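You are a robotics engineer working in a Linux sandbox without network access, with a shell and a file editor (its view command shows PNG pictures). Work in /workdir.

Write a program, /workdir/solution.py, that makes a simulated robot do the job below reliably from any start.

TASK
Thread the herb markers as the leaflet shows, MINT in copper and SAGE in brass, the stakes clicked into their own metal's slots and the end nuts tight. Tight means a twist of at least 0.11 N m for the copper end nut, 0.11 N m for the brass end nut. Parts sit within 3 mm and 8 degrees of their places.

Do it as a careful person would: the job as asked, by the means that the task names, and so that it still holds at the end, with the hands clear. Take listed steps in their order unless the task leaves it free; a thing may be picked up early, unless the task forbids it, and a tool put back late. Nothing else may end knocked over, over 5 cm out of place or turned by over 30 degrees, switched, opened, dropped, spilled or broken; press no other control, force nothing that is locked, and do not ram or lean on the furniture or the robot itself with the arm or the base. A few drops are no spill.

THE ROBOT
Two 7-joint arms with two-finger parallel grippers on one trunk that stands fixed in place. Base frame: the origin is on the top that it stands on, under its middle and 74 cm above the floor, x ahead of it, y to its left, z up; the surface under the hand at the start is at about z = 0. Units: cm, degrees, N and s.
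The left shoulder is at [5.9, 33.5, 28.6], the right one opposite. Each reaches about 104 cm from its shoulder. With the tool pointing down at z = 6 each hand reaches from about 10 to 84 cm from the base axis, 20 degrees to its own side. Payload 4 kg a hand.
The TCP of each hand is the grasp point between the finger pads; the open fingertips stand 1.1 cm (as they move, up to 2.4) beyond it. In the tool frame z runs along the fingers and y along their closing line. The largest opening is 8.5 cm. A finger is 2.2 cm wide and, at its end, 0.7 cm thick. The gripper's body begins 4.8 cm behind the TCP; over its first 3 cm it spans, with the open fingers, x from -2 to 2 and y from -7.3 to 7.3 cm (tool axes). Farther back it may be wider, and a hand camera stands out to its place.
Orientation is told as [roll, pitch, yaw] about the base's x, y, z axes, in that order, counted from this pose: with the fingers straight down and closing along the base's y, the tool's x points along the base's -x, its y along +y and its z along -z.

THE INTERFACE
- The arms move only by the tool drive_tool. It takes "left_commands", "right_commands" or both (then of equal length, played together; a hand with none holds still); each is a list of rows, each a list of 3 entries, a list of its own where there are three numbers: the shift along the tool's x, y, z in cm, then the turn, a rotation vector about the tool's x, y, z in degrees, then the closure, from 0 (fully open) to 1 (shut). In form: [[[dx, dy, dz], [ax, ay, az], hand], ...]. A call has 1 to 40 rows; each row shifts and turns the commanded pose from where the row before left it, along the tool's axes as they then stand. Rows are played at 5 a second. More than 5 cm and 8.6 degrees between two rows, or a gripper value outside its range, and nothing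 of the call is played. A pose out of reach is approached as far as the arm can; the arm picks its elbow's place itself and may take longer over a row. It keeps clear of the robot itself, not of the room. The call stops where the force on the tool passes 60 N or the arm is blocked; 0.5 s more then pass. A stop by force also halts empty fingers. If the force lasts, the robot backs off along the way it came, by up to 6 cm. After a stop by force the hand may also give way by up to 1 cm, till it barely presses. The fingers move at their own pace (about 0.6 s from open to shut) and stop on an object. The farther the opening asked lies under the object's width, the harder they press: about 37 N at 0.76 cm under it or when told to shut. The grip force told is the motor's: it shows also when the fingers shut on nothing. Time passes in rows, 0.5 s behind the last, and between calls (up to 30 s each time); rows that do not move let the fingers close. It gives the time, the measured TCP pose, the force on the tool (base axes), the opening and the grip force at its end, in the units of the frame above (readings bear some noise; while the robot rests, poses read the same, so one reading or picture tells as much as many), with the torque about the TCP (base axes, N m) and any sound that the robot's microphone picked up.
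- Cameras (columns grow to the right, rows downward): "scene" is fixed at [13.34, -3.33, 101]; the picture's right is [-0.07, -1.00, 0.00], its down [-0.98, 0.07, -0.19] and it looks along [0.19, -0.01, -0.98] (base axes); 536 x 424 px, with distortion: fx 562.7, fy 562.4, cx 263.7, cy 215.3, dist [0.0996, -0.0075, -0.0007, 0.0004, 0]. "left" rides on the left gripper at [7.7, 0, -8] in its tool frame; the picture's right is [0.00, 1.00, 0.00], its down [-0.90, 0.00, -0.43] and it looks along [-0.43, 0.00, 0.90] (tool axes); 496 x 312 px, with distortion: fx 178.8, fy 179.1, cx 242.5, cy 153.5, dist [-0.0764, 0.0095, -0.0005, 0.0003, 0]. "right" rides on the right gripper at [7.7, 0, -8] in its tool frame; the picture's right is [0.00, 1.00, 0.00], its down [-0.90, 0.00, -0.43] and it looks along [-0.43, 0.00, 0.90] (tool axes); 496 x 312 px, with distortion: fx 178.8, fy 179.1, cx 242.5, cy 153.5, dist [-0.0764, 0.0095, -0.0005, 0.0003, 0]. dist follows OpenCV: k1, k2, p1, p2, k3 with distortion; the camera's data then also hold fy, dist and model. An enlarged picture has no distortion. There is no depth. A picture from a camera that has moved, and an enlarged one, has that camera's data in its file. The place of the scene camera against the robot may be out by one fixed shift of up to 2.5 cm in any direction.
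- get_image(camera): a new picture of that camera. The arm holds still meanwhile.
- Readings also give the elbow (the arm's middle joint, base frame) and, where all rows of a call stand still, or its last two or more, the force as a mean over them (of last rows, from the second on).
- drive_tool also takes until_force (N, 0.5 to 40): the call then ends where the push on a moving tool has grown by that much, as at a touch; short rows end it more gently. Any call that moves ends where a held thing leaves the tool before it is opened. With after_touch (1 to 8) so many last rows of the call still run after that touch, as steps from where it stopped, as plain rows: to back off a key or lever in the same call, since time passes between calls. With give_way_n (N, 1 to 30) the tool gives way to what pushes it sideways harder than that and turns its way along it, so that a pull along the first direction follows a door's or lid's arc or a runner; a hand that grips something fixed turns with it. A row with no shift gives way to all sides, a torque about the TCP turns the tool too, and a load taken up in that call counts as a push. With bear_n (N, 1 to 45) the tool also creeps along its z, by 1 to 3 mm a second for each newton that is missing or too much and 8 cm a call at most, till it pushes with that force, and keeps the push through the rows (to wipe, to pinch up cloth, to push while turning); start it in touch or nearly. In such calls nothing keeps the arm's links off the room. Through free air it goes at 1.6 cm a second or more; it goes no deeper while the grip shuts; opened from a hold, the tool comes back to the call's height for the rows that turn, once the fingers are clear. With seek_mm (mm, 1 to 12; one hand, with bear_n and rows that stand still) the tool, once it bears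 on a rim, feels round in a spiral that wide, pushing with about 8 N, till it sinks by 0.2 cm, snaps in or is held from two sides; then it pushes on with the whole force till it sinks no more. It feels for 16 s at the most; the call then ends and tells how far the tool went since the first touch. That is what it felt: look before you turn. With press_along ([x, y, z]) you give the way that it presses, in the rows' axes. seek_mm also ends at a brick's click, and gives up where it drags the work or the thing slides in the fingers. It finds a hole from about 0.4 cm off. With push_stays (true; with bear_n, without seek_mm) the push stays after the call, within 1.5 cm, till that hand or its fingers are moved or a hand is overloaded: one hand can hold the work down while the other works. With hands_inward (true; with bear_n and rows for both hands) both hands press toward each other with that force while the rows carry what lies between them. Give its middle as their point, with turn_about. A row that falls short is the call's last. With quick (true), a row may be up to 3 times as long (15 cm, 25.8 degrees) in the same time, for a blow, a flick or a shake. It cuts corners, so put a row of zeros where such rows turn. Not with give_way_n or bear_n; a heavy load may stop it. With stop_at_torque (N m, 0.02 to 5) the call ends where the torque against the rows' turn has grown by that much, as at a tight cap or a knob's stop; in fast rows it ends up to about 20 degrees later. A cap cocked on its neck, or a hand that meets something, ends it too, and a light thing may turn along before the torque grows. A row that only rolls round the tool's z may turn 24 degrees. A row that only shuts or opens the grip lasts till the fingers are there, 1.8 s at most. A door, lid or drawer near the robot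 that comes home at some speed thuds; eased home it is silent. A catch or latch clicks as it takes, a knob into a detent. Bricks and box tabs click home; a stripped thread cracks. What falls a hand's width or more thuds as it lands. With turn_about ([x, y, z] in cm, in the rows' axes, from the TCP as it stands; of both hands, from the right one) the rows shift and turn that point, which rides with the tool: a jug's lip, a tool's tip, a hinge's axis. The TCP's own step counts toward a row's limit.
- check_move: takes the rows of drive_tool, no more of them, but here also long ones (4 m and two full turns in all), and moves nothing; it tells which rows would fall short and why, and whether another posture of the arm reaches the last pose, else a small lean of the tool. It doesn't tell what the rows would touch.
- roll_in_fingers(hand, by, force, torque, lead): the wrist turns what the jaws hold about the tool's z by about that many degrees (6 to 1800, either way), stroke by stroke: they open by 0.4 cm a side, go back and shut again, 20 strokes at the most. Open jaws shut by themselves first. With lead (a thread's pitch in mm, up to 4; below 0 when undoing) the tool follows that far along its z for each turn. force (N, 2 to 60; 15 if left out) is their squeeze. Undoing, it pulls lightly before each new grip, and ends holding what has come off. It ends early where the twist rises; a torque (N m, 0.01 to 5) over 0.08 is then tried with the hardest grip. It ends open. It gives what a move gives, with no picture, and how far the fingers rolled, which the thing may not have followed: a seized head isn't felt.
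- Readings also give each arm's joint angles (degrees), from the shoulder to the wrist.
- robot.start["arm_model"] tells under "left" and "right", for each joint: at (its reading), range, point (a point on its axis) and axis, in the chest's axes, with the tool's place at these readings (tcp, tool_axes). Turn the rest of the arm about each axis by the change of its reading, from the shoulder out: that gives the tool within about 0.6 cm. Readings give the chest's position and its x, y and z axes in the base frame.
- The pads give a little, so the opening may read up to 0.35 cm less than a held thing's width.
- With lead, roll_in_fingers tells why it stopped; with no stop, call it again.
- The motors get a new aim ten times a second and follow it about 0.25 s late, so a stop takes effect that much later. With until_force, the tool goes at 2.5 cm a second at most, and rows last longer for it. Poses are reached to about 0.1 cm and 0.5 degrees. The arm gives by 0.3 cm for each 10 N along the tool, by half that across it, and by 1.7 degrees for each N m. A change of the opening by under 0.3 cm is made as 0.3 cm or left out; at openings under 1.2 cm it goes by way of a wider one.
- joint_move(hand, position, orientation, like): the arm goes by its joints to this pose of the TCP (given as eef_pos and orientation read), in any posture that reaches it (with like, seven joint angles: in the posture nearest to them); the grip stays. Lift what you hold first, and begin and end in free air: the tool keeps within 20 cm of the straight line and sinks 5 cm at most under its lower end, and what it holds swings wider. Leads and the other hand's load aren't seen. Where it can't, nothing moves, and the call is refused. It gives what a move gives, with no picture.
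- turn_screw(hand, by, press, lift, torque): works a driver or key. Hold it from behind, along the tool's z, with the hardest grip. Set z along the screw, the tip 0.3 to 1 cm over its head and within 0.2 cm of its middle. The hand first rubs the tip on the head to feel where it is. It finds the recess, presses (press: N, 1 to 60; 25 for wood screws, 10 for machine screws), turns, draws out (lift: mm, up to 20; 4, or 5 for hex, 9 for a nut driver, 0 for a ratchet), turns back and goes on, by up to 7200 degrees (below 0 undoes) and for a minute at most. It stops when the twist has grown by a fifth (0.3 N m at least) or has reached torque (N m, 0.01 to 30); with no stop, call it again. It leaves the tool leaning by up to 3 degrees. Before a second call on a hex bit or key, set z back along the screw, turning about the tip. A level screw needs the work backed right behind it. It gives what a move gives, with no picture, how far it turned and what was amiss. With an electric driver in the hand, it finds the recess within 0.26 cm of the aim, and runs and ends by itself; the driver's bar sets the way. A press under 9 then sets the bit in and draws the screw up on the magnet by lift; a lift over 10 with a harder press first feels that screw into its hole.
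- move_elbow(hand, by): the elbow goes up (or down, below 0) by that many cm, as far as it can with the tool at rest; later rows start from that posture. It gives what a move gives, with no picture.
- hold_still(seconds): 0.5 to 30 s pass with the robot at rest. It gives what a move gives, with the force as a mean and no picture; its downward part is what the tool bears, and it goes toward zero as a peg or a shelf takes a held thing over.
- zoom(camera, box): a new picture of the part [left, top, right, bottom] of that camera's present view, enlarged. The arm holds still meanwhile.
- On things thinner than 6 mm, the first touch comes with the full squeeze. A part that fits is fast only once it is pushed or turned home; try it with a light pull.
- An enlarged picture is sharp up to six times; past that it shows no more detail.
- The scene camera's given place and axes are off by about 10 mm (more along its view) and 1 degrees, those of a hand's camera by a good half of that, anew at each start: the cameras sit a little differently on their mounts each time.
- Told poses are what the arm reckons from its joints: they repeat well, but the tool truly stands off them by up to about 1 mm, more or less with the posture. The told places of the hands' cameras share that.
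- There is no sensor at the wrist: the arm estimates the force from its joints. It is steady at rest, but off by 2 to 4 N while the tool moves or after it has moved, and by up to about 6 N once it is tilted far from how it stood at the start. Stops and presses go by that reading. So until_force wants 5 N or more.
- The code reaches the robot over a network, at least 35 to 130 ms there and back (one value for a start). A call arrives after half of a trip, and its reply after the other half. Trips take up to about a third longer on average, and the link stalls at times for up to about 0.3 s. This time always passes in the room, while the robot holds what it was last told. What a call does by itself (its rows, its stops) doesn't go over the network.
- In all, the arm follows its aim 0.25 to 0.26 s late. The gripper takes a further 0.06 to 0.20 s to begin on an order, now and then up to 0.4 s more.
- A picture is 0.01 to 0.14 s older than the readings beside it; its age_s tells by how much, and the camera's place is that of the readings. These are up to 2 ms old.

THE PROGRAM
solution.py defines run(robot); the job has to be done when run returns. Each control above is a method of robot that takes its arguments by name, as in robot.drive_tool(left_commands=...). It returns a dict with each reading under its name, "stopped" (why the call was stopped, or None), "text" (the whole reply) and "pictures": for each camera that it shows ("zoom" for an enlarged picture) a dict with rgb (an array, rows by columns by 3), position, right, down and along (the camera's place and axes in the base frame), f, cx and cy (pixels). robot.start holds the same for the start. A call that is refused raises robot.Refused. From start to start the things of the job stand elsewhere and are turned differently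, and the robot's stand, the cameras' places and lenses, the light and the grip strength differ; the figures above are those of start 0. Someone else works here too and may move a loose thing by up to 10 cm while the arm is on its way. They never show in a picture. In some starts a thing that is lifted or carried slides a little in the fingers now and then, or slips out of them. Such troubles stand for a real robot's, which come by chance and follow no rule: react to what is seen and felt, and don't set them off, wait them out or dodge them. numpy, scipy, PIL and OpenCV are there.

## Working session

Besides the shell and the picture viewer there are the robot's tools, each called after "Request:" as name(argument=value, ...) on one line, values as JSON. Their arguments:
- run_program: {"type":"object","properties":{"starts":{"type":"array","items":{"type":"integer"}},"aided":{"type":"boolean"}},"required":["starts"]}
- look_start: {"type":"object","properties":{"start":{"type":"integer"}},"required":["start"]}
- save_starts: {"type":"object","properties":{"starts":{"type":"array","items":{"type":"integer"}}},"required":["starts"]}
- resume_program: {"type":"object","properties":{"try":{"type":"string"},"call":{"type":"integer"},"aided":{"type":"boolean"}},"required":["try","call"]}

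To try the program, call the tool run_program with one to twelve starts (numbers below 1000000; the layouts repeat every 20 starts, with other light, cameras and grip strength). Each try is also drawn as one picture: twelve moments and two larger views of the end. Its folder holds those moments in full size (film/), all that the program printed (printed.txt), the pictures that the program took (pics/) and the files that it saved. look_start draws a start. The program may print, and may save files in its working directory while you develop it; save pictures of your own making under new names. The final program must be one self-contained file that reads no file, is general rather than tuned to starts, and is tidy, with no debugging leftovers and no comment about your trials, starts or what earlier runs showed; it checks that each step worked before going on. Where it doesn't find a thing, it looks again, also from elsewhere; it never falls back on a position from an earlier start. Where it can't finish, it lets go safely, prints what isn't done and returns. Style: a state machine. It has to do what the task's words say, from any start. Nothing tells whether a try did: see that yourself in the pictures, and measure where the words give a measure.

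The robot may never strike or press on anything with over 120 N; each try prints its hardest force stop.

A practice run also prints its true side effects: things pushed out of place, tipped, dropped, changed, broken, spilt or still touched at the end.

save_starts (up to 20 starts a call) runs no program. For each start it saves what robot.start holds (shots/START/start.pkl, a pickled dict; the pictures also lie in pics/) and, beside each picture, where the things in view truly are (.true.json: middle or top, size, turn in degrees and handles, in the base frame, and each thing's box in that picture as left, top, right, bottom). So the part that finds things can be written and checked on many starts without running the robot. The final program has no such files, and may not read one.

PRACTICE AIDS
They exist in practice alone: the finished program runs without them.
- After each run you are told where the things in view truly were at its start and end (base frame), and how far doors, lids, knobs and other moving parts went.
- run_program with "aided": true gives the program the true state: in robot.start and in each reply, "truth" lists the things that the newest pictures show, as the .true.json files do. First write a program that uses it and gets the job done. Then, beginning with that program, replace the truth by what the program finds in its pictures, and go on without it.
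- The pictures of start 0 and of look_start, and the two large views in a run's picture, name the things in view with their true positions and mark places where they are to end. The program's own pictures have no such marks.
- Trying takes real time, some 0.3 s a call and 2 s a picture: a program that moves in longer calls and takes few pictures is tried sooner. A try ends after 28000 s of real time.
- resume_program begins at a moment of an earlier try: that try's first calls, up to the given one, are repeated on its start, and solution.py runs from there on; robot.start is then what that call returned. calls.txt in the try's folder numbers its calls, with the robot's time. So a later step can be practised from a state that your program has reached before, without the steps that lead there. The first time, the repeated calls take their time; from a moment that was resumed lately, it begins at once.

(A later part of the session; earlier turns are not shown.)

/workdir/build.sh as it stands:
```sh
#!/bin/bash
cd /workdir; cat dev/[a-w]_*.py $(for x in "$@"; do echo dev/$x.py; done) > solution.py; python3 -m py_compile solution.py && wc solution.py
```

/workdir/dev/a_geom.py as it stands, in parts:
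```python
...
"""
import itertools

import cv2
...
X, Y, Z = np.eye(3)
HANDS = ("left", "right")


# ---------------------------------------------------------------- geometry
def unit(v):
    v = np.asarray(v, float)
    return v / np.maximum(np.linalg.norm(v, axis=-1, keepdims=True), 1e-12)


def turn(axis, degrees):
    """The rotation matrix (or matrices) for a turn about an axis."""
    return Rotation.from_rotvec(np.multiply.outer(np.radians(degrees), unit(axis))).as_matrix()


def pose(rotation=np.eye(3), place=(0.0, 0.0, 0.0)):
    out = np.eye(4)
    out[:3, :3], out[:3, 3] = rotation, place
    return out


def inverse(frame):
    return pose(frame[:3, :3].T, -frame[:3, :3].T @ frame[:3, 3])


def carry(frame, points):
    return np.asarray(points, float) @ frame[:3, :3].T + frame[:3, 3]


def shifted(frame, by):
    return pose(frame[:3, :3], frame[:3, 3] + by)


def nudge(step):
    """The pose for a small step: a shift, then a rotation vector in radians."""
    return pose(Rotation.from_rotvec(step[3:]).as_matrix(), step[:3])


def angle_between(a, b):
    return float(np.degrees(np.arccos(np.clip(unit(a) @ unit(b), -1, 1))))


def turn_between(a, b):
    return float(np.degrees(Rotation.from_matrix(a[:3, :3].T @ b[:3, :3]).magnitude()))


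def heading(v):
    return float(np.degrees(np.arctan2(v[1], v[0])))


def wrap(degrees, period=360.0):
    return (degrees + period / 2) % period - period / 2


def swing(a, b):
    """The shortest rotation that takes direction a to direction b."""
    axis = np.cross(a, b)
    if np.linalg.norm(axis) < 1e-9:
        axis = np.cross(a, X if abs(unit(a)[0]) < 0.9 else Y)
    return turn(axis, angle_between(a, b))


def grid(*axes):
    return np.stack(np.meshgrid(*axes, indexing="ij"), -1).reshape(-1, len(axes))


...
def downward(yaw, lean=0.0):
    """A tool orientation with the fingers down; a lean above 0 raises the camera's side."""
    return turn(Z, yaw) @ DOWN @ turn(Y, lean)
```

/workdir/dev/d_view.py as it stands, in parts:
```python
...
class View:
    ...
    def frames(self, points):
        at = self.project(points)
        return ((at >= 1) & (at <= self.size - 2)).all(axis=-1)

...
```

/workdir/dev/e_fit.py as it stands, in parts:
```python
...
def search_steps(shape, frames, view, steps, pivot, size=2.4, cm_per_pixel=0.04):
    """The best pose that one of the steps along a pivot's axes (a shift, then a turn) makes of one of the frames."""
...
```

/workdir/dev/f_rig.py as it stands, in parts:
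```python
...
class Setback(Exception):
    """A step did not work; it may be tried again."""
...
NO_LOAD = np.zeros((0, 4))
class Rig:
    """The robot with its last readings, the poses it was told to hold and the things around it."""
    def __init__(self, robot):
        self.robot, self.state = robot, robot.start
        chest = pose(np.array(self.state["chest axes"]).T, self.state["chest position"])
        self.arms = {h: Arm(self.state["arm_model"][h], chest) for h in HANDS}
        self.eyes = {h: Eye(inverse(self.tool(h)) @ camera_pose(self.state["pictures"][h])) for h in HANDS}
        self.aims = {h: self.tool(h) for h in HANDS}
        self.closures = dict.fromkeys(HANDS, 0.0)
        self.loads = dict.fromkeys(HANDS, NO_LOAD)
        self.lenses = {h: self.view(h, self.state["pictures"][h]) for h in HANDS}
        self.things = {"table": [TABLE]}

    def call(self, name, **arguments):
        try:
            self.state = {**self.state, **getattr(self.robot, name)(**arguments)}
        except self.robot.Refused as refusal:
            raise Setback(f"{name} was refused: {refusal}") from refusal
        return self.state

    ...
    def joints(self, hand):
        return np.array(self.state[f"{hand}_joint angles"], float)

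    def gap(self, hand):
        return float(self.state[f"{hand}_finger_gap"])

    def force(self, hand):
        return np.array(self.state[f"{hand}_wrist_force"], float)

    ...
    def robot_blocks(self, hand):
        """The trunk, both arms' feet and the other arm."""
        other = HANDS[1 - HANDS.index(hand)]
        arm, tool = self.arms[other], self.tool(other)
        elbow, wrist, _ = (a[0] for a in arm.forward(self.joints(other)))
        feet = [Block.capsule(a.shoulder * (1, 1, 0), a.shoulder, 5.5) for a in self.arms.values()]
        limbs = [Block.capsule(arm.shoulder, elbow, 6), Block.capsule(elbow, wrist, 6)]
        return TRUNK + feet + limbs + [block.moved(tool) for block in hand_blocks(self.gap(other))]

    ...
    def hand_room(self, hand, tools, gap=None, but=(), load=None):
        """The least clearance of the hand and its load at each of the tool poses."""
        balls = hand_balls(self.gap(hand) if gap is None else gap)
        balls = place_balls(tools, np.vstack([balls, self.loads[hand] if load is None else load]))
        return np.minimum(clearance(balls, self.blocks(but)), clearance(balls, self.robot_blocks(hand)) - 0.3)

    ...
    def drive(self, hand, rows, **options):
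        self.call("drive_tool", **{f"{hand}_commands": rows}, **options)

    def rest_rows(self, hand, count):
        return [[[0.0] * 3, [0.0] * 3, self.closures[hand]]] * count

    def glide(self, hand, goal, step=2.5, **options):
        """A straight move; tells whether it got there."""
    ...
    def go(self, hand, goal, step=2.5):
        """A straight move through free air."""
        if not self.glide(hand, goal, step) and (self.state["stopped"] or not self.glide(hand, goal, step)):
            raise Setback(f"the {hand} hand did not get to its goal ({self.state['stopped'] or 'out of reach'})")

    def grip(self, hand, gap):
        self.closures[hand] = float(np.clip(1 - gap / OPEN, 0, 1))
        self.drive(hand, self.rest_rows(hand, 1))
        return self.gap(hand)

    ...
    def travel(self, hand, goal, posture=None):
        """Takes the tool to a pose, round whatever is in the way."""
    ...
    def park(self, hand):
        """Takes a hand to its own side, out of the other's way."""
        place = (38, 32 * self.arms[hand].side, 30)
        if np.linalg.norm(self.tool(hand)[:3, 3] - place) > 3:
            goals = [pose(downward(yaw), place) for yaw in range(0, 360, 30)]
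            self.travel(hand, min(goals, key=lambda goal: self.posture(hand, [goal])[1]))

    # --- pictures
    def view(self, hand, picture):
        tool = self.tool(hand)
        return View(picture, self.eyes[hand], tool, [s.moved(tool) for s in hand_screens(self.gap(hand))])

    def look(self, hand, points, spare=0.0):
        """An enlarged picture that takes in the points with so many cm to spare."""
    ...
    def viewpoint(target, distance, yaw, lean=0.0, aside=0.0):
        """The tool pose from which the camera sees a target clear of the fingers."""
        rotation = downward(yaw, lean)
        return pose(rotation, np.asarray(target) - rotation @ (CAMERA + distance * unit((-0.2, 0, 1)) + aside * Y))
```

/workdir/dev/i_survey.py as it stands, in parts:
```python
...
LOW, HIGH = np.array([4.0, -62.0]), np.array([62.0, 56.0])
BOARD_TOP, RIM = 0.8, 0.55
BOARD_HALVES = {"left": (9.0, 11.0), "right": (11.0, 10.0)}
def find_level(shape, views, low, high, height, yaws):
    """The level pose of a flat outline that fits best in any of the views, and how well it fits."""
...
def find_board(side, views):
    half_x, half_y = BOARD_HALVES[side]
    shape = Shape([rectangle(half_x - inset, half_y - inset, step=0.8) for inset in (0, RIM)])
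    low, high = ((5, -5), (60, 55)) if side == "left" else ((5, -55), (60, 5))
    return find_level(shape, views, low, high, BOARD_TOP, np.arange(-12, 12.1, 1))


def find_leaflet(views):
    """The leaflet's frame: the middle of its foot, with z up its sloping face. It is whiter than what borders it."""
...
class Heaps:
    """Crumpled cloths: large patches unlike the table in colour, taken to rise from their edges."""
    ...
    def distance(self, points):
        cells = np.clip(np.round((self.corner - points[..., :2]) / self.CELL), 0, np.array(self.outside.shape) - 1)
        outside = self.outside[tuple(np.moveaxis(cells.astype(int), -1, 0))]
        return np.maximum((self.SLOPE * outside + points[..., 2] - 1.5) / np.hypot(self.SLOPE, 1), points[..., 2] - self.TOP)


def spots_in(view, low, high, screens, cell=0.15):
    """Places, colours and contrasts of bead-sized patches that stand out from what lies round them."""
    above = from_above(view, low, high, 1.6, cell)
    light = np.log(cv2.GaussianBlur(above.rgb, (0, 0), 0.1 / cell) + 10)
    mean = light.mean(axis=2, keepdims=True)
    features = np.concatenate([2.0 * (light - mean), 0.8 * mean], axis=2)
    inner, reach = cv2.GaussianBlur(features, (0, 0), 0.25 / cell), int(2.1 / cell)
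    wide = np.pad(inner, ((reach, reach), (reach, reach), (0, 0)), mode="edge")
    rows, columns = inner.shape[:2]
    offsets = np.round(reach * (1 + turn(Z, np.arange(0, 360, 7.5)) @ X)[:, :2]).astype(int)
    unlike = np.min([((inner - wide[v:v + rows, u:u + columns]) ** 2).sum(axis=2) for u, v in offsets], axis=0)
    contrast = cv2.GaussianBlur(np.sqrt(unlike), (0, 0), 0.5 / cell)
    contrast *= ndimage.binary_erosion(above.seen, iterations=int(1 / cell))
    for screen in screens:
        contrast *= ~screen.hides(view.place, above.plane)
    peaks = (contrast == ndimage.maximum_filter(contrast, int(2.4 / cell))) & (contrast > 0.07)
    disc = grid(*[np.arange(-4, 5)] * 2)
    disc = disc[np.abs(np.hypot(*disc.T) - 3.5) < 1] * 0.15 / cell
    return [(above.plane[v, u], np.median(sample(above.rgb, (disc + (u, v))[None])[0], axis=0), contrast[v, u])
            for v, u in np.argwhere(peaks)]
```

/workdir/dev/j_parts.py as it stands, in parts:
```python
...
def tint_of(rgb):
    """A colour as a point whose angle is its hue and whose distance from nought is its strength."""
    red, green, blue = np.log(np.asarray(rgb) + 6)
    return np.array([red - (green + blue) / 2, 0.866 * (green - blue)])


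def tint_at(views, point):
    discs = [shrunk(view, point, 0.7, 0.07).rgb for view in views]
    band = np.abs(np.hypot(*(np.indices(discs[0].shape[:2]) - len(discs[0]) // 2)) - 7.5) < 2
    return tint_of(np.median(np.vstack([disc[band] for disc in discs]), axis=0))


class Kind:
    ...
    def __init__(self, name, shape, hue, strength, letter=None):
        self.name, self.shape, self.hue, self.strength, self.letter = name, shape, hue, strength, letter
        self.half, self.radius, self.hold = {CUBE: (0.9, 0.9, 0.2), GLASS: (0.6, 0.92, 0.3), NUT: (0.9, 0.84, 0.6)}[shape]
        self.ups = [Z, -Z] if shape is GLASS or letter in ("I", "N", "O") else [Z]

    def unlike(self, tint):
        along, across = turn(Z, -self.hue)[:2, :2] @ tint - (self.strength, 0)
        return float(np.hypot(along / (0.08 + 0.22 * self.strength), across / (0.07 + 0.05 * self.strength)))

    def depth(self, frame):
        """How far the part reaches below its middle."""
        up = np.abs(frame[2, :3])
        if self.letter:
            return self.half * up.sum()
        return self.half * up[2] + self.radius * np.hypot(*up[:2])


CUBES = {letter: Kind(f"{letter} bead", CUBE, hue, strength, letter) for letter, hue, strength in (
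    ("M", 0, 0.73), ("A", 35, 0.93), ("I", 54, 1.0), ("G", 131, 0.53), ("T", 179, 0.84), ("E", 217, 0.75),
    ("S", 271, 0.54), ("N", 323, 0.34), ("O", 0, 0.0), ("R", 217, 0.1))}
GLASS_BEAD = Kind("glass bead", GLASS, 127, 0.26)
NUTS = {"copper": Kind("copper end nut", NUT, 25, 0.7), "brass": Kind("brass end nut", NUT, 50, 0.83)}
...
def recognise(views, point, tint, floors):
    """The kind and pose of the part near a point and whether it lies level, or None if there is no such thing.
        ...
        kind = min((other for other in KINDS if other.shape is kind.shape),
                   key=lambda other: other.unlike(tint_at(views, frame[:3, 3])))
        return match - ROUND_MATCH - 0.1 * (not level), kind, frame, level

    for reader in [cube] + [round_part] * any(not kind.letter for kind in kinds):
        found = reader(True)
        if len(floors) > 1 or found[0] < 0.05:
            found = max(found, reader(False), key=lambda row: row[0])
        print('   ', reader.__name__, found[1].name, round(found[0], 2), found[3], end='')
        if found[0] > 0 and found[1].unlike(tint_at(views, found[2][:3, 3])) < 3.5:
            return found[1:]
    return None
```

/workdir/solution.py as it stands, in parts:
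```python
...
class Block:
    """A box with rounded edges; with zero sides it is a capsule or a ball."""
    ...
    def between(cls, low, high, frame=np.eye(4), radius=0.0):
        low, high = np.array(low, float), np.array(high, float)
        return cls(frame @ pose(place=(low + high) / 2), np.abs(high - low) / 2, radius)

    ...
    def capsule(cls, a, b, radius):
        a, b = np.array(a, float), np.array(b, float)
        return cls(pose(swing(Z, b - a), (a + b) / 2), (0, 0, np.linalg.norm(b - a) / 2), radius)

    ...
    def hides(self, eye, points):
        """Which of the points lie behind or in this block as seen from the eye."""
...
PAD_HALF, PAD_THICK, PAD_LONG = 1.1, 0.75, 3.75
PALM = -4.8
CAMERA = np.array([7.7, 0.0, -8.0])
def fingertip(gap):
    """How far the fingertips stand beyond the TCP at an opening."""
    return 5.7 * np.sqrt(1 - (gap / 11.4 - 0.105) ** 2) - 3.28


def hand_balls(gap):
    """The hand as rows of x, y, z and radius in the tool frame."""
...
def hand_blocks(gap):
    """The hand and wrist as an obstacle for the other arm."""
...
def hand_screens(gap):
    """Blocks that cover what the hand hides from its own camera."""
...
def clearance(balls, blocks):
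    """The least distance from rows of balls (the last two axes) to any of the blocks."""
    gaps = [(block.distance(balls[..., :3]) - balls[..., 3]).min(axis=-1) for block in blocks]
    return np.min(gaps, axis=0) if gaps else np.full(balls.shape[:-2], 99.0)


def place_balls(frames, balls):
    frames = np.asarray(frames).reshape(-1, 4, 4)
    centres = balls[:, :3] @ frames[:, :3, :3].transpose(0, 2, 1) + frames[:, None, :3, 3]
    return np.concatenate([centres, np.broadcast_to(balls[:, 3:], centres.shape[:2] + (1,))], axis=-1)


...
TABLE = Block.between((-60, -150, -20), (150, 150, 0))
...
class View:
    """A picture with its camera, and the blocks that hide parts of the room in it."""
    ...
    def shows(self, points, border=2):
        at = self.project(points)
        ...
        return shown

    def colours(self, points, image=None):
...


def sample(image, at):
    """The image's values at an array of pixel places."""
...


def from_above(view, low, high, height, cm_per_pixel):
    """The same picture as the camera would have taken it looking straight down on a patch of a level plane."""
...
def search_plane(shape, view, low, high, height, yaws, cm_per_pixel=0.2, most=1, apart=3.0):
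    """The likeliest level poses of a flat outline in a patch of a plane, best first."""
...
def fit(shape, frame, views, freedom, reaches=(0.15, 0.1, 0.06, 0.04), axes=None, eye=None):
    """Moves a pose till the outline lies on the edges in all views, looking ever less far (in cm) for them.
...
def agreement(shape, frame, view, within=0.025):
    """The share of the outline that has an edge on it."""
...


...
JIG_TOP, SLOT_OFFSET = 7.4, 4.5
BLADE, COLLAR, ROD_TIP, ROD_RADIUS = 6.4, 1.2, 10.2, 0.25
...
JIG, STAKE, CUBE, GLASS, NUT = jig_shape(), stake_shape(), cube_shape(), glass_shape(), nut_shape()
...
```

```bash
cd /workdir; python3 - <<'E'
def sub(p,a,b,n=1):
    s=open(p).read(); assert s.count(a)>=1,(p,a); open(p,'w').write(s.replace(a,b) if n==0 else s.replace(a,b,n))
sub('dev/a_geom.py','import itertools\n','import collections\nimport enum\nimport itertools\n')
sub('dev/j_parts.py',"        print('   ', reader.__name__, found[1].name, round(found[0], 2), found[3], end='')\n",'')
sub('dev/j_parts.py','''    def depth(self, frame):
        """How far the part reaches below its middle."""
        up = np.abs(frame[2, :3])
        if self.letter:
            return self.half * up.sum()
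        return self.half * up[2] + self.radius * np.hypot(*up[:2])
''','''    def depth(self, up):
        """How far the part reaches below its middle, with the way up given in its own axes."""
        up = np.abs(up)
        if self.letter:
            return self.half * up.sum(axis=-1)
        return self.half * up[..., 2] + self.radius * np.hypot(up[..., 0], up[..., 1])

    def righted(self, frame, up):
        """The frame, turned over if the part looks the same both ways and its z then comes nearer to up."""
        return frame @ pose(turn(X, 180)) if self.reversible and frame[:3, 2] @ up < 0 else frame
''')
sub('dev/j_parts.py','''        self.ups = [Z, -Z] if shape is GLASS or letter in ("I", "N", "O") else [Z]
''','''        self.reversible = shape is GLASS or letter in ("I", "N", "O")
''')
sub('dev/i_survey.py','''def spots_in(view, low, high, screens, cell=0.15):''','''def spots_in(view, low, high, height, cell=0.15):''')
sub('dev/i_survey.py','''from_above(view, low, high, 1.6, cell)''','''from_above(view, low, high, height, cell)''')
sub('dev/i_survey.py','''    for screen in screens:
        contrast *= ~screen.hides(view.place, above.plane)
''','')
sub('dev/i_survey.py','(contrast > 0.07)','(contrast > 0.1)')
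sub('dev/i_survey.py','''    return [(above.plane[v, u], np.median(sample(above.rgb, (disc + (u, v))[None])[0], axis=0), contrast[v, u])
            for v, u in np.argwhere(peaks)]''','''    return [(above.plane[v, u], np.median(sample(above.rgb, (disc + (u, v))[None])[0], axis=0)) for v, u in np.argwhere(peaks)]''')
sub('dev/i_survey.py','Places, colours and contrasts of','Places and colours of')
# rig
sub('dev/f_rig.py','''        self.lenses = {h''','''        self.things, self.screens = {}, []
        self.lenses = {h''')
sub('dev/f_rig.py','''        self.things = {"table": [TABLE]}
''','')
sub('dev/f_rig.py','''        return View(picture, self.eyes[hand], tool, [s.moved(tool) for s in hand_screens(self.gap(hand))])
''','''        fingers = [screen.moved(tool) for screen in hand_screens(self.gap(hand))]
        return View(picture, self.eyes[hand], tool, fingers + self.robot_blocks(hand) + self.screens)

    def look_round(self, hand):
        return self.view(hand, self.call("get_image", camera=hand)["pictures"][hand])
''')
sub('dev/f_rig.py','''        other = HANDS[1 - HANDS.index(hand)]
        arm, tool''','''        other = OTHER[hand]
        arm, tool''')
sub('dev/a_geom.py','HANDS = ("left", "right")\n','HANDS = ("left", "right")\nOTHER = {"left": "right", "right": "left"}\n')
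sub('dev/f_rig.py','''        place = (38, 32 * self.arms[hand].side, 30)
        if np.linalg.norm(self.tool(hand)[:3, 3] - place) > 3:
            goals = [pose(downward(yaw), place) for yaw in range(0, 360, 30)]
            self.travel(hand, min(goals, key=lambda goal: self.posture(hand, [goal])[1]))
''','''        place = (40, 40 * self.arms[hand].side, 32)
        if np.linalg.norm(self.tool(hand)[:3, 3] - place) > 3:
            goals = [pose(downward(yaw), place) for yaw in range(0, 360, 30)]
            self.travel(hand, min(goals, key=lambda goal: self.posture(hand, [goal])[1]))

    def choose(self, hand, options):
        """Of options given as a cost and tool poses, the cheapest that the arm reaches: its poses and a posture."""
        best = (np.inf, None, None)
        for cost, tools in sorted(options, key=lambda option: option[0]):
            if cost >= best[0]:
                break
            posture, strain = self.posture(hand, tools)
            best = min(best, (cost + strain, tools, posture), key=lambda row: row[0])
        if best[1] is None:
            raise Setback(f"the {hand} arm finds no pose for its next move")
        return best[1:]
''')
s=open('dev/f_rig.py').read()
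s+='''
    def take_vantage(self, hand, target, distance, lean=0.0, asides=(0,), shunned=()):
        """Goes where the camera sees a target, unlike the shunned poses; gives the poses that are so far aside."""
        self.park(OTHER[hand])
        options, around = [], target + 1.2 * grid((-1, 1), (-1, 1), (0, 0.7))
        for yaw, more in itertools.product(range(0, 360, 45), (0, 15, -15, 30, -30)):
            tools = [self.viewpoint(target, distance, yaw, lean + more, aside) for aside in asides]
            if self.hand_room(hand, tools).min() > 2:
                hidden = np.mean([np.any([screen.hides(carry(tool, CAMERA), around)
                                          for screen in self.screens + self.robot_blocks(hand)], axis=0) for tool in tools])
                repeats = sum(turn_between(tools[0], tool) < 60 for tool in shunned)
                options.append((abs(more) / 30 + 6 * hidden + 2 * repeats, tools))
        tools, posture = self.choose(hand, options)
        self.travel(hand, tools[0], posture)
        return tools
'''
open('dev/f_rig.py','w').write(s)
E
cat > dev/h_calib.py <<'E'


# ---------------------------------------------------------------- calibrating a camera on the jig

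JIG_CORNERS = grid((-8, 8), (-3.2, 3.2), [0.0])
JIG_MATCH = 0.6


def settle_eye(views, jig):
    """Finds where a hand's camera truly sits from views of the jig; gives the jig's pose and how well it fits."""
    eye, seen = views[0].eye, []
    for view in views:
        yaws = heading(jig[:3, 0]) + np.arange(-3, 3.1, 1.5)
        found = search_plane(JIG, [view], jig[:2, 3] - 11, jig[:2, 3] + 11, JIG_TOP, turn(Z, yaws), 0.12)[0]
        seen.append(inverse(view.frame) @ fit(JIG, found, [view], (1, 1, 1, 2, 2, 3), (0.3, 0.2, 0.1, 0.05))[0])

    def moved(state):
        return jig @ pose(turn(Z, state[8]), (*state[6:8], 0))

    def misses(state):
        rows = [carry(view.told @ nudge(state[:6]) @ local, JIG_CORNERS) - carry(moved(state), JIG_CORNERS)
                for view, local in zip(views, seen)]
        return np.concatenate([np.ravel(rows), 5 * state[3:6]])

    state = optimize.least_squares(misses, np.zeros(9), loss="soft_l1", f_scale=0.2).x
    eye.error = nudge(state[:6])
    jig = fit(JIG, moved(state), views, (1, 1, 0.02, 0.01, 0.01, 2), (0.12, 0.08, 0.06, 0.04), eye=eye)[0]
    return pose(turn(Z, heading(jig[:3, 0])), (*jig[:2, 3], JIG_TOP)), min(agreement(JIG, jig, view) for view in views)


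def yellowness(colours):
    """Where a metal's colours lie between red (0) and yellow (1)."""
    red, green, blue = colours[colours.max(axis=1) <= max(250, np.percentile(colours.max(axis=1), 20))].T
    return float(np.median((green - blue) / np.maximum(red - blue, 5)))


def copper_first(jig, views):
    """The jig's frame with x toward the copper plate."""
    plate = grid(SLOT_OFFSET + np.linspace(-1.6, 1.6, 6), (-1.3, -1.1, 1.1, 1.3), [0.0])
    return min((jig, jig @ pose(turn(Z, 180))),
               key=lambda frame: yellowness(np.vstack([view.colours(carry(frame, plate)) for view in views])))
E
cat >> dev/j_parts.py <<'E'


def follow(kind, frame, view, reach, twist):
    """The part's pose, if the view shows it within so many cm and degrees of a pose at the same height."""
    shifts, turns = np.arange(-reach, reach + 0.01, 0.05), np.arange(-twist, twist + 0.1, 3)
    found = search_steps(kind.shape, [frame], view, grid(shifts, shifts, [0], [0], [0], turns), pose(place=frame[:3, 3]))
    found, share = fit(kind.shape, found, [view], (0.1, 0.1, 0.02, 0.01, 0.01, 3), (0.08, 0.05, 0.04), np.eye(3))
    return found if share > 0.35 and kind.unlike(tint_at([view], found[:3, 3])) < 6 else None


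def in_fingers(kind, frame, view, leeway):
    """The pose of a held part. Unless it seems to have shifted by over the leeway, it is taken not to have slid."""
    axes = view.tool[:3, :3]
    steady, steady_share = fit(kind.shape, frame, [view], (0.2, 0.04, 0.01, 0.01, 0.01, 0.01), (0.15, 0.1, 0.06, 0.04, 0.03), axes)
    steps = grid(np.arange(-0.96, 1, 0.04), [0], np.arange(-0.9, 1, 0.1), [0], np.arange(-30, 33, 5), [0])
    seed = search_steps(kind.shape, [frame], view, steps, pose(axes, frame[:3, 3]), 2.6, 0.03)
    slid, share = max((fit(kind.shape, shifted(seed, far * unit(seed[:3, 3] - view.place)), [view],
                           (0.2, 0.04, 0.2, 0.5, 3, 0.5), (0.06, 0.04, 0.03), axes)
                       for far in (-0.6, -0.3, 0, 0.3, 0.6)), key=lambda pair: pair[1])
    if max(share, steady_share) < 0.35:
        return None
    still = np.linalg.norm(steady[:3, 3] - frame[:3, 3]) < leeway
    return steady if steady_share > share - (0.15 if still else -0.02) else slid


# ---------------------------------------------------------------- the stakes

LYING = np.column_stack([Y, Z, X])
STAKE_SKIN = np.vstack([grid((-0.3, 0.3), [0], np.linspace(-5.5, -0.6, 12)), grid((-0.5, 0.5), [0], (0.3, 0.6, 0.9)),
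                        grid([0], [0], np.linspace(2, 9, 12))])
STAKE_ENDS = np.outer((-BLADE, ROD_TIP), Z)


def metal_of(frame, views):
    return "copper" if yellowness(np.vstack([view.colours(carry(frame, STAKE_SKIN)) for view in views])) < 0.5 else "brass"


def stakes_in(view, low, high):
    """The poses of the stakes that lie in a view, by their metals."""
    found = [fit(STAKE, seed, [view], (0.5, 0.5, 0.5, 0.01, 0.01, 3), (0.3, 0.2, 0.2), np.eye(3)) for height in (2.8, 1.2)
             for seed in search_plane(STAKE, [view], low, high, height, turn(Z, np.arange(0, 360, 3)) @ LYING, 0.17, 6, 2.5)]
    return {metal_of(frame, [view]): frame for frame, share in sorted(found, key=lambda pair: pair[1])
            if share * view.shows(carry(frame, STAKE_SKIN)).mean() > 0.7}


def locate_stake(metal, guess, views):
    """The exact pose of a lying stake from close views, or None."""
    rotations = turn(Z, heading(guess[:3, 2]) + np.arange(-6, 6.1, 1.5)) @ LYING
    found = [fit(STAKE, seed, views, (0.5, 1, 0.5, 6, 3, 10), (0.3, 0.2, 0.1, 0.05)) for height in (2.8, 1.7, 0.9)
             for seed in search_plane(STAKE, views, guess[:2, 3] - 11, guess[:2, 3] + 11, height, rotations, 0.1, 2)]
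    found = [(frame, share) for frame, share in found if share > 0.45 and metal_of(frame, views) == metal]
    return max(found, key=lambda pair: pair[1])[0] if found else None


def stake_in_fingers(frame, view, by_rod):
    """The pose of a stake that is held by its rod or its collar, or None."""
    pivot = view.tool if by_rod else pose(view.tool[:3, :3], carry(frame, Z * COLLAR / 2))
    steps = grid(np.arange(-0.8, 0.81, 0.04), [0], np.arange(-0.6, 1.3, 0.15), [0], np.arange(-12, 12.1, 0.4), [0])
    seed = search_steps(STAKE, [frame], view, steps, pivot, 4.0 if by_rod else 6.0)
    freedom = (0.3, 0.05, 0.2, 0.5, 3, 8) if by_rod else (0.05, 0.2, 0.3, 3, 1, 8)
    found, share = fit(STAKE, seed, [view], freedom, (0.05, 0.03, 0.02) if by_rod else (0.1, 0.06, 0.04))
    return found if share > 0.35 else None
E
cat > dev/k_bench.py <<'E'


# ---------------------------------------------------------------- what is known of the bench

WORKSPACE = [TABLE, Block.between((-50, 55, 0), (100, 90, 150))]
UNKNOWN = Block.between((10, -70, 0), (70, 70, 20))


class Spot:
    """Something bead-sized. Its kind and pose are known once it has been looked at closely."""

    def __init__(self, place, tint):
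        self.place, self.tint = place, tint
        self.kind = self.frame = None
        self.looks, self.grasps = [], []

    def block(self):
        if self.kind is None:
            return Block(pose(place=self.place), (0, 0, 0), 1.35)
        if self.kind.letter:
            return Block(self.frame, (0.8, 0.8, 0.8), 0.25)
        return Block(self.frame, (0, 0, self.kind.half - 0.5), self.kind.radius + 0.15)


class Bench:
    """The things on the table; it tells the rig what is in the way of its arms and cameras."""

    def __init__(self, rig):
        self.rig, self.jig, self.leaflet, self.cloths = rig, None, [], []
        self.boards, self.stakes, self.stacks, self.spots = {}, {}, {}, []
        rig.things = {"workspace": WORKSPACE, "unknown": [UNKNOWN]}

    def seat(self, metal):
        return self.jig @ pose(place=(SLOT_OFFSET if metal == "copper" else -SLOT_OFFSET, 0, 0))

    def stack_height(self, metal):
        return COLLAR + sum(2 * kind.half for kind in self.stacks[metal])

    def board_blocks(self, spare=0.0):
        return [Block.between((-x - spare, -y - spare, -5), (x + spare, y + spare, 0), self.boards[side])
                for side, (x, y) in BOARD_HALVES.items()]

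    def publish(self):
        rails = [Block.between((x - 0.7, -1.3, 0), (x + 0.7, 8.7, 1.9), self.boards["right"]) for x in (4.5, -5.0)]
        jig = [Block.between((-8.15, -3.35, -JIG_TOP), (8.15, 3.35, 0), self.jig),
               Block.between((-9, -4.7, -JIG_TOP), (9, 4.7, 0.6 - JIG_TOP), self.jig)]
        things = {"workspace": WORKSPACE, "boards": self.board_blocks(0.25), "rails": rails, "jig": jig,
                  "leaflet": self.leaflet, "cloths": self.cloths, **{spot: [spot.block()] for spot in self.spots}}
        for metal, frame in self.stakes.items():
            things[metal] = [Block.between((-0.7, -0.1, -BLADE), (0.7, 0.1, 0), frame, 0.2),
                             Block.between((0, 0, 0), (0, 0, ROD_TIP), frame, 0.45), Block(frame @ pose(place=Z * 0.6), (0, 0, 0), 1.2)]
        for metal in self.stacks:
            things[metal] = [Block.between((0, 0, 0), (0, 0, ROD_TIP - 0.2), self.seat(metal), 0.3),
                             Block.between((-1, -1, 0), (1, 1, self.stack_height(metal)), self.seat(metal))]
        self.rig.things = things
        self.rig.screens = [Block.between((-7.9, -3.1, -JIG_TOP), (7.9, 3.1, -0.15), self.jig), *self.leaflet,
                            *(block for metal in self.stacks for block in things[metal])]

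    def edge_distance(self, points):
        """How far points lie outside the nearer board, seen from above."""
        flat = np.asarray(points) * (1, 1, 0) - 2.5 * Z
        return np.min([block.distance(flat) for block in self.board_blocks()], axis=0)

    def floors(self, point):
        """The heights of what a part at this place may lie on."""
        if point[2] > JIG_TOP:
            return [JIG_TOP]
        outside = self.edge_distance(point)
        return [0.0] if outside > 1.7 else [BOARD_TOP] if outside < -0.6 else [0.0, BOARD_TOP]

    # --- taking in pictures

    def find_fixtures(self, overviews, wide_views):
        """Finds the jig, the boards, the leaflet and the cloths."""
        jig, share = find_level(JIG, overviews, (8, -35), (60, 35), JIG_TOP, np.arange(0, 180, 3))
        boards = {side: find_board(side, overviews) for side in HANDS}
        leaflet, contrast = find_leaflet(wide_views)
        if min(share, *(share for _, share in boards.values())) < 0.65 or contrast < 0.08:
            raise Setback("the jig, a board or the leaflet is not to be seen")
        self.jig, self.boards = copper_first(jig, overviews), {side: frame for side, (frame, _) in boards.items()}
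        self.leaflet = [Block.between((0, -21, 0), (20, 21, 30.6), leaflet, 0.5)]
        self.cloths = []
        self.publish()
        self.cloths = [Heaps(overviews + wide_views, self.rig.screens + self.board_blocks())]
        self.publish()

    def track_jig(self, view):
        """Follows the jig in a new picture; gives how far a corner of it has moved."""
        jig, share = fit(JIG, self.jig, [view], (0.3, 0.3, 0.001, 0.001, 0.001, 1), (0.25, 0.12, 0.06, 0.04))
        if share < JIG_MATCH:
            jig, share = find_level(JIG, [view], self.jig[:2, 3] - 22, self.jig[:2, 3] + 22, JIG_TOP, np.arange(0, 180, 3))
            if share < 0.5:
                return None
            jig = copper_first(jig, [view])
        moved = np.linalg.norm(carry(jig, JIG_CORNERS) - carry(self.jig, JIG_CORNERS), axis=1).max()
        self.jig = jig
        self.publish()
        return moved

    def track_boards(self, view):
        for side, (x, y) in BOARD_HALVES.items():
            if view.shows(carry(self.boards[side], grid((-x, 0, x), (-y, 0, y), [0]))).mean() > 0.7:
                frame, share = find_board(side, [view])
                if share > 0.7:
                    self.boards[side] = frame

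    def take_in(self, view, middle):
        """Brings the loose things up to date from an overview round a place."""
        low, high = np.maximum(middle[:2] - 32, LOW), np.minimum(middle[:2] + 32, HIGH)
        missing = [metal for metal in WORDS if metal not in self.stacks]
        if missing:
            self.stakes = {metal: frame for metal, frame in self.stakes.items()
                           if not view.shows(carry(frame, STAKE_SKIN)).all()}
            self.stakes.update({metal: frame for metal, frame in stakes_in(view, low, high).items() if metal in missing})
            self.publish()
        solid = self.rig.blocks(but=("workspace", "boards", *self.spots))
        fresh = []
        for place, colour in spots_in(view, low, high, 1.6):
            floor = max(self.floors(place))
            place = place + (view.place - place) * (floor + 1.2 - place[2]) / (view.place[2] - place[2]) - 0.3 * Z
            if min(block.distance(place + 0.6 * Z) for block in solid) > 0.45:
                fresh.append(Spot(place, tint_of(colour)))
        for place, colour in spots_in(view, self.jig[:2, 3] - 12, self.jig[:2, 3] + 12, JIG_TOP + 0.9):
            x, y, _ = np.abs(carry(inverse(self.jig), place))
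            if x < 7.5 and y < 2.8 and np.hypot(x - SLOT_OFFSET, y) > 1.7:
                fresh.append(Spot(place, tint_of(colour)))
        kept = []
        for spot in self.spots:
            twins = [new for new in fresh if np.linalg.norm(new.place - spot.place) < 1.3]
            if twins:
                fresh = [new for new in fresh if new not in twins]
                kept.append(spot if np.linalg.norm(twins[0].tint - spot.tint) < 0.4 else twins[0])
            elif not view.shows(spot.place + grid((-2, 0, 2), (-2, 0, 2), [0])).all():
                kept.append(spot)
        self.spots = kept + fresh
        self.publish()

    def likeliest(self, kind, patience):
        """The spot to try for a kind of part, among those known to be one or looked at less than so many times."""
        known = [spot for spot in self.spots if spot.kind is kind]
        if known:
            return min(known, key=lambda spot: len(spot.grasps))
        open_spots = [spot for spot in self.spots
                      if spot.kind is None and len(spot.looks) < patience and kind.unlike(spot.tint) < 2.5 + patience]
        return min(open_spots, key=lambda spot: kind.unlike(spot.tint) + len(spot.looks), default=None)

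    def identify(self, spot, views):
        floors = self.floors(spot.place)
        found = recognise(views, spot.place, spot.tint, floors)
        if found:
            spot.kind, frame, level = found
            depth = spot.kind.depth(frame[2, :3])
            if level:
                frame[2, 3] = min(floors, key=lambda floor: abs(floor + depth - frame[2, 3] - 0.1)) + depth
            spot.frame, spot.place = spot.kind.righted(frame, Z), frame[:3, 3]
            self.spots = [other for other in self.spots if other is spot or np.linalg.norm(other.place - spot.place) > 1.5]
            self.publish()

    def add(self, spot):
        self.spots.append(spot)
        self.publish()

    def remove(self, spot):
        self.spots = [other for other in self.spots if other is not spot]
        self.publish()

    def free_places(self, near):
        """Places where a part can be put down and picked up again from straight above, with their costs."""
        places = grid(np.arange(14, 50, 2.0), np.arange(-42, 43, 2.0), [0.0])
        outside = self.edge_distance(places)
        places[outside < 0, 2] = BOARD_TOP
        room = np.min([block.distance(places + Z) for block in self.rig.blocks(but=("workspace", "boards"))], axis=0)
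        from_jig = self.rig.things["jig"][0].distance(places + Z)
        from_arms = np.min([np.linalg.norm((places - arm.shoulder)[:, :2], axis=1) for arm in self.rig.arms.values()], axis=0)
        costs = np.linalg.norm((places - near)[:, :2], axis=1) / 25 + np.maximum(5 - room, 0) / 2 + np.maximum(9 - from_jig, 0) / 3
        costs += np.maximum(3.5 - np.abs(outside), 0) / 2
        costs[(room < 2.6) | (np.abs(outside) < 2.2) | (from_arms < 28)] = np.inf
        chosen = []
        while len(chosen) < 8 and np.isfinite(costs.min()):
            chosen.append((costs.min(), places[costs.argmin()]))
            costs[np.linalg.norm(places - chosen[-1][1], axis=1) < 4.5] = np.inf
        return chosen
E
cat > dev/l_plan.py <<'E'


# ---------------------------------------------------------------- planning grasps

Grasp = collections.namedtuple("Grasp", "cost tool hover posture opening width held")
LEANS = np.arange(-25.0, 61.0, 5.0)
LEANING_UPS = np.column_stack([np.sin(np.radians(LEANS)), 0 * LEANS, -np.cos(np.radians(LEANS))])
APPROACH, LIFT = 6.0, 7.0


def padded_hand(*gaps):
    """The hand at several openings, with room to spare round all but its pads."""
    balls = np.unique(np.vstack([hand_balls(gap) for gap in gaps]), axis=0)
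    return balls + np.outer(balls[:, 3] > 0, (0, 0, 0, 0.5))


def readiness(kind, held, width):
    """How far a held part is tilted, as a share of what threading allows; infinite if the pads stand out below it."""
    held = kind.righted(held, -Z)
    tips = carry(inverse(held), grid((-PAD_HALF, PAD_HALF), (-width / 2, width / 2), [fingertip(width)]))
    if tips[:, 2].min() < 0.05 - kind.half:
        return np.inf
    return angle_between(held[:3, 2], -Z) / (8 if kind.shape is NUT else 18)


def landings(kind, held, width):
    """For each lean of the tool, the cost of putting a held part down like that, and the TCP's height for it."""
    ups = LEANING_UPS @ held[:3, :3]
    upright = np.abs(ups[:, 2]) if kind.reversible else ups[:, 2]
    lying = np.abs(ups[:, :2]).max(axis=1) if kind.letter else np.linalg.norm(ups[:, :2], axis=1)
    tilts = np.degrees(np.arccos(np.clip([upright, lying], -1, 1)))
    costs = np.where(tilts <= 20, (tilts / 12) ** 2 + [[0], [8]], np.inf).min(axis=0)
    resting = kind.depth(ups) - LEANING_UPS @ held[:3, 3]
    pads = PAD_HALF * np.abs(LEANING_UPS[:, 0]) - fingertip(width) * LEANING_UPS[:, 2]
    drops = np.maximum(pads + 0.15 - resting, 0.03)
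    return np.where(drops < 0.6, costs + (LEANS / 45) ** 2 + 2 * drops, np.inf), resting + drops


def prospect(kind, held, width):
    """What it will cost to get a part that is held like this on to its rod."""
    tilt = readiness(kind, held, width)
    return 3 * tilt if tilt < 0.7 else 4 + landings(kind, held, width)[0].min()


def pinches(kind, frame):
    """Closing lines for the fingers: each with the part's width, its axes once squeezed, and a cost."""
    axes = frame[:3, :3]
    if kind.letter:
        lines = [(sign * axis, 2 * kind.half) for axis in axes.T for sign in (1, -1)]
    else:
        level = unit(np.cross(axes[:, 2], Z) + 1e-3 * np.cross(axes[:, 2], X))
        lines = [(line, 2 * kind.radius) for line in turn(axes[:, 2], np.arange(0, 360, 15)) @ level]
        lines += [(sign * axes[:, 2], 2 * kind.half) for sign in (1, -1)]
    for line, width in lines:
        slope = abs(angle_between(line, Z) - 90)
        for share in ((1, 0.5, 0) if kind.letter and slope > 10 else (1,)) if slope < 42 else ():
            levelled = unit(line * (1, 1, share))
            yield levelled, width, swing(line, levelled) @ axes, slope * (0.06 - 0.04 * share)


def plan_grasp(rig, hand, spot):
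    """The grasp of a part that promises the least trouble, or None."""
    kind, options = spot.kind, []
    for line, width, axes, cost in pinches(kind, spot.frame):
        down = unit(line * line[2] - Z)
        for lean in np.arange(-30, 61, 5):
            rotation = np.column_stack([np.cross(line, down), line, down]) @ turn(Y, lean)
            held = pose(rotation.T @ axes, (0, 0, fingertip(width) - kind.hold))
            repeats = sum(turn_between(pose(rotation), tool) < 35 for tool in spot.grasps)
            own = cost + (lean / 50) ** 2 + 3 * repeats
            outlook = min(prospect(kind, shifted(held, x * X), width) for x in (-0.4, 0, 0.4))
            options.append((own + outlook, own, rotation, axes, width))
    near = {name: [block for block in blocks if block.distance(spot.place) < (16 if isinstance(name, Spot) else 40)]
            for name, blocks in rig.things.items() if name is not spot}
    floors = near.pop("workspace") + near.pop("boards")
    things = [block for blocks in near.values() for block in blocks] + rig.robot_blocks(hand)
    best = Grasp(np.inf, *[None] * 6)
    for bound, own, rotation, axes, width in sorted(options, key=lambda option: option[0]):
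        if bound >= best.cost:
            break
        tool = pose(rotation, spot.place - rotation[:, 2] * (fingertip(width) - kind.hold))
        posture, strain = rig.posture(hand, [tool @ pose(place=-APPROACH * Z), tool, shifted(tool, LIFT * Z)])
        if bound + strain >= best.cost:
            continue
        for spare in (1.6, 0.8):
            offsets = grid((0, 0.4, -0.4, 0.7, -0.7), kind.hold + np.array([0, 0.3, -0.2 if kind.hold > 0.25 else 0.6]))
            helds = [pose(rotation.T @ axes, (x, 0, fingertip(width) - depth)) for x, depth in offsets]
            tools = np.array([pose(axes, spot.place) @ inverse(held) for held in helds])
            balls = np.concatenate([place_balls(tools, padded_hand(width + spare, width))] + [
                place_balls(tools @ pose(place=-back * Z), padded_hand(width + spare)) for back in (1.2, 3, APPROACH)], axis=1)
            over_floor, room = clearance(balls, floors), clearance(balls, things)
            costs = (own + strain + 0.8 * (spare < 1) + np.abs(offsets[:, 0]) + np.abs(offsets[:, 1] - kind.hold)
                     + 6 * np.maximum(0.28 - over_floor, 0) + 1.5 * np.maximum(1 - room, 0))
            for k in np.flatnonzero((over_floor > 0.1) & (room > 0.05)):
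                cost = costs[k] + prospect(kind, helds[k], width)
                if cost < best.cost:
                    best = Grasp(cost, tools[k], tools[k] @ pose(place=-APPROACH * Z), posture, width + spare, width, helds[k])
    return best if best.tool is not None else None


def plan_set_down(rig, bench, hand, kind, held, width):
    """Tool poses above and at a free place where a held part comes to lie as upright as can be, and a posture."""
    costs, heights = landings(kind, held, width)
    hand_shape, options = padded_hand(width, width + 1.4), []
    floors, things = rig.things["workspace"] + rig.things["boards"], rig.blocks(but=("workspace", "boards"))
    for k, (far, place) in itertools.product(np.argsort(costs)[:4], bench.free_places(rig.tool(hand)[:3, 3])):
        rotations = [downward(yaw, LEANS[k]) for yaw in range(0, 360, 30)]
        tools = [pose(rotation, place - (rotation @ held[:3, 3]) * (1, 1, 0) + heights[k] * Z) for rotation in rotations]
        balls = place_balls(tools, hand_shape)
        for tool, over_floor, room in zip(tools, clearance(balls, floors), clearance(balls, things + rig.robot_blocks(hand))):
            if over_floor > 0.1 and room > 0.3:
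                options.append((costs[k] + far + max(1.5 - room, 0), [shifted(tool, LIFT * Z), tool]))
    return rig.choose(hand, options)


def plan_stake_grasp(rig, hand, metal, stake):
    """Tool poses above and at the collar of a lying stake, and a posture."""
    options = []
    for side, lean in itertools.product((1, -1), (0, 15, -15, 30, -30)):
        line = side * unit(np.cross(Z, stake[:3, 2]))
        down = unit(np.cross(line, stake[:3, 2])) * side
        rotation = np.column_stack([np.cross(line, down), line, down]) @ turn(Y, lean)
        depth = 0.6 - PAD_HALF * abs(np.sin(np.radians(lean))) * 0.8
        tool = pose(rotation, carry(stake, Z * COLLAR / 2) - rotation[:, 2] * (fingertip(1.8) - depth))
        tools = [tool @ pose(place=-LIFT * Z), tool, shifted(tool, LIFT * Z)]
        balls = place_balls(tools[:2], padded_hand(1.8, 3.2))
        if clearance(balls, rig.blocks(but=(metal,)) + rig.robot_blocks(hand)).min() > 0.05:
            options.append((abs(lean) / 15 + 2 * (side < 0), tools))
    return rig.choose(hand, options)


def stake_balls(held):
    return np.column_stack([carry(held, np.linspace(*STAKE_ENDS, 14)), np.full(14, 0.7)])


def rod_grasps():
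    """The two poses, in a stake's frame, of a tool that holds its rod end on, closing across the blade."""
    return [pose(np.column_stack([-side * X, side * Y, -Z]), Z * (ROD_TIP + PALM + 0.6)) for side in (1, -1)]


def plan_hand_over(rig, giver, held):
    """The giver's pose and posture for offering a stake's rod, and the taker's grasp in the stake's frame."""
    taker, side, best = OTHER[giver], rig.arms[giver].side, (np.inf, None)
    giving_hand = [block.moved(inverse(held)) for block in hand_blocks(3.5)]
    for x, y, z, yaw, tilt, spin, grasp in itertools.product(
            (30, 36), (8, 18), (22, 27), (0, 25, -25), (35, 50), (0, 180), rod_grasps()):
        stake = pose(turn(Z, yaw) @ turn(X, side * tilt) @ turn(Z, spin), (x, side * y, z))
        giving, taking = stake @ inverse(held), [stake @ grasp @ pose(place=-8 * Z), stake @ grasp]
        room = min(clearance(place_balls(giving, np.vstack([hand_balls(3.5), stake_balls(held)])), rig.blocks()).min(),
                   clearance(place_balls(taking, hand_balls(2.5)), rig.blocks()).min())
        if room > 2.5 and giving[2, 2] < 0 and clearance(place_balls(grasp, hand_balls(2.5)), giving_hand).min() > 0.3:
            posture, strain = rig.posture(giver, [giving, giving @ pose(place=-APPROACH * Z)])
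            cost = strain + rig.posture(taker, taking)[1] + z / 50
            best = min(best, (cost, (giving, posture, grasp)), key=lambda pair: pair[0])
    if best[1] is None:
        raise Setback("there is no place to hand the stake over")
    return best[1]
E
cat > dev/m_job.py <<'E'


# ---------------------------------------------------------------- the job

WORDS = {"copper": "MINT", "brass": "SAGE"}
Step = collections.namedtuple("Step", "metal kind")
STEPS = [Step(metal, None) for metal in WORDS] + [Step(metal, GLASS_BEAD) for metal in WORDS]
STEPS += [Step(metal, CUBES[WORDS[metal][-layer]]) for layer in (1, 2, 3, 4) for metal in ("brass", "copper")]
STEPS += [Step(metal, NUTS[metal]) for metal in WORDS]

OVERVIEWS = np.array([(30, 23, 0), (30, -23, 0), (31, 0, 0), (21, 12, 0), (21, -12, 0), (43, 14, 0), (43, -14, 0),
                      (24, 34, 0), (24, -38, 0), (42, 34, 0), (42, -38, 0)], float)
CALIBRATION_VIEWS = ((-45, 0, 7), (-135, 0, -7), (-180, 25, 0), (-225, 0, 7), (-90, -20, -7), (0, 20, 0), (45, 0, -7))
TOUCH = 6.0
NUT_TORQUE, NUT_PITCH, MOST_TURNS = 0.17, 0.8, 10
TWIST_ALLOWANCE = 1.5
MOST_SETBACKS = 10

State = enum.Enum("State", "SURVEY CALIBRATE NEXT_STEP SEARCH FIND_STAKE PICK_STAKE HAND_OVER INSERT FIND_PART "
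                           "PICK_PART SET_DOWN THREAD TIGHTEN CHECK SQUARE RECOVER WITHDRAW END")


class Hold:
    """What a hand holds: the thing's pose in the tool frame and its width between the pads."""

    def __init__(self, hand, frame, width):
        self.hand, self.frame, self.width = hand, frame, width


class Job:
    """A state machine: each state is the method of the same name, which gives the state that follows."""

    def __init__(self, robot):
        self.rig = Rig(robot)
        self.bench = Bench(self.rig)
        self.steps = list(STEPS)
        self.overviews, self.wide_views = [], list(self.rig.lenses.values())
        self.uncalibrated = list(HANDS)
        self.hand, self.hold, self.spot = HANDS[0], None, None
        self.ways_out = {}
        self.last_seen = None
        self.setbacks = self.searches = self.misses = self.checks = 0
        self.resume = State.SURVEY

    def run(self):
        state = State.SURVEY
        while state is not State.END:
            try:
                state = getattr(self, state.name.lower())()
            except Setback as setback:
                print(f"{state.name}: {setback}")
                self.setbacks += 1
                if state is not State.RECOVER:
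                    self.resume = state
                state = State.END if state is State.WITHDRAW else State.RECOVER
        for step in self.steps:
            print(f"Not done: {self.describe(step)}")

    @staticmethod
    def describe(step):
        return f"{step.kind.name} on the {step.metal} stake" if step.kind else f"{step.metal} stake in its slot"

    @property
    def step(self):
        return self.steps[0]

    @property
    def finding(self):
        return State.FIND_PART if self.step.kind else State.FIND_STAKE

    def hand_for(self, place):
        return "left" if place[1] > self.bench.jig[1, 3] / 2 else "right"

    # --- helpers for holding and for close quarters

    def take_hold(self, hand, frame, width):
        self.hold = Hold(hand, frame, width)
        self.rig.loads[hand] = np.array([[*frame[:3, 3], 1.3]]) if self.step.kind else stake_balls(frame)

    def end_hold(self):
        self.rig.loads[self.hold.hand], self.hold = NO_LOAD, None

    def held_pose(self):
        return self.rig.tool(self.hold.hand) @ self.hold.frame

    def still_held(self):
        """Checks by the opening that the thing is between the pads."""
        if self.rig.gap(self.hold.hand) < 0.55 * self.hold.width:
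            self.end_hold()
            raise Setback("it has slipped out of the fingers")

    def measure_hold(self, leeway=0.07):
        """Looks at how the thing sits in the fingers."""
        self.still_held()
        hand, frame, kind = self.hold.hand, self.held_pose(), self.step.kind
        if kind:
            found = in_fingers(kind, frame, self.rig.look(hand, frame[:3, 3], 2.0), leeway)
        else:
            view = self.rig.look(hand, carry(frame, np.outer((-BLADE, 2), Z)), 1.0)
            found = stake_in_fingers(frame, view, self.hold.width < 1)
        if found is None:
            raise Setback("it is not to be seen between the fingers")
        self.take_hold(hand, inverse(self.rig.tool(hand)) @ found, self.hold.width)

    def carry_to(self, goal, posture):
        self.last_seen = self.held_pose()[:3, 3]
        self.rig.travel(self.hold.hand, goal, posture)
        self.still_held()

    def come_out(self, hand):
        """Takes a hand back from close quarters into free air."""
        if hand in self.ways_out:
            shift, level = self.ways_out[hand]
            here = self.rig.aims[hand]
            self.rig.go(hand, shifted(here, shift * max(level - here[:3, 3] @ shift, 0)))
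            del self.ways_out[hand]

    def mark_way_out(self, hand, direction, goal):
        self.ways_out[hand] = (direction, goal[:3, 3] @ direction)

    def feel_to(self, hand, goal, step, slack=0.0):
        """A slow move that ends at a touch; tells whether it came within the slack of its goal."""
        arrived = self.rig.glide(hand, goal, step, until_force=TOUCH)
        return arrived or np.linalg.norm(self.rig.tool(hand)[:3, 3] - goal[:3, 3]) < slack

    def seek(self, hand):
        """Feels round for the hole or slot under what the hand holds."""
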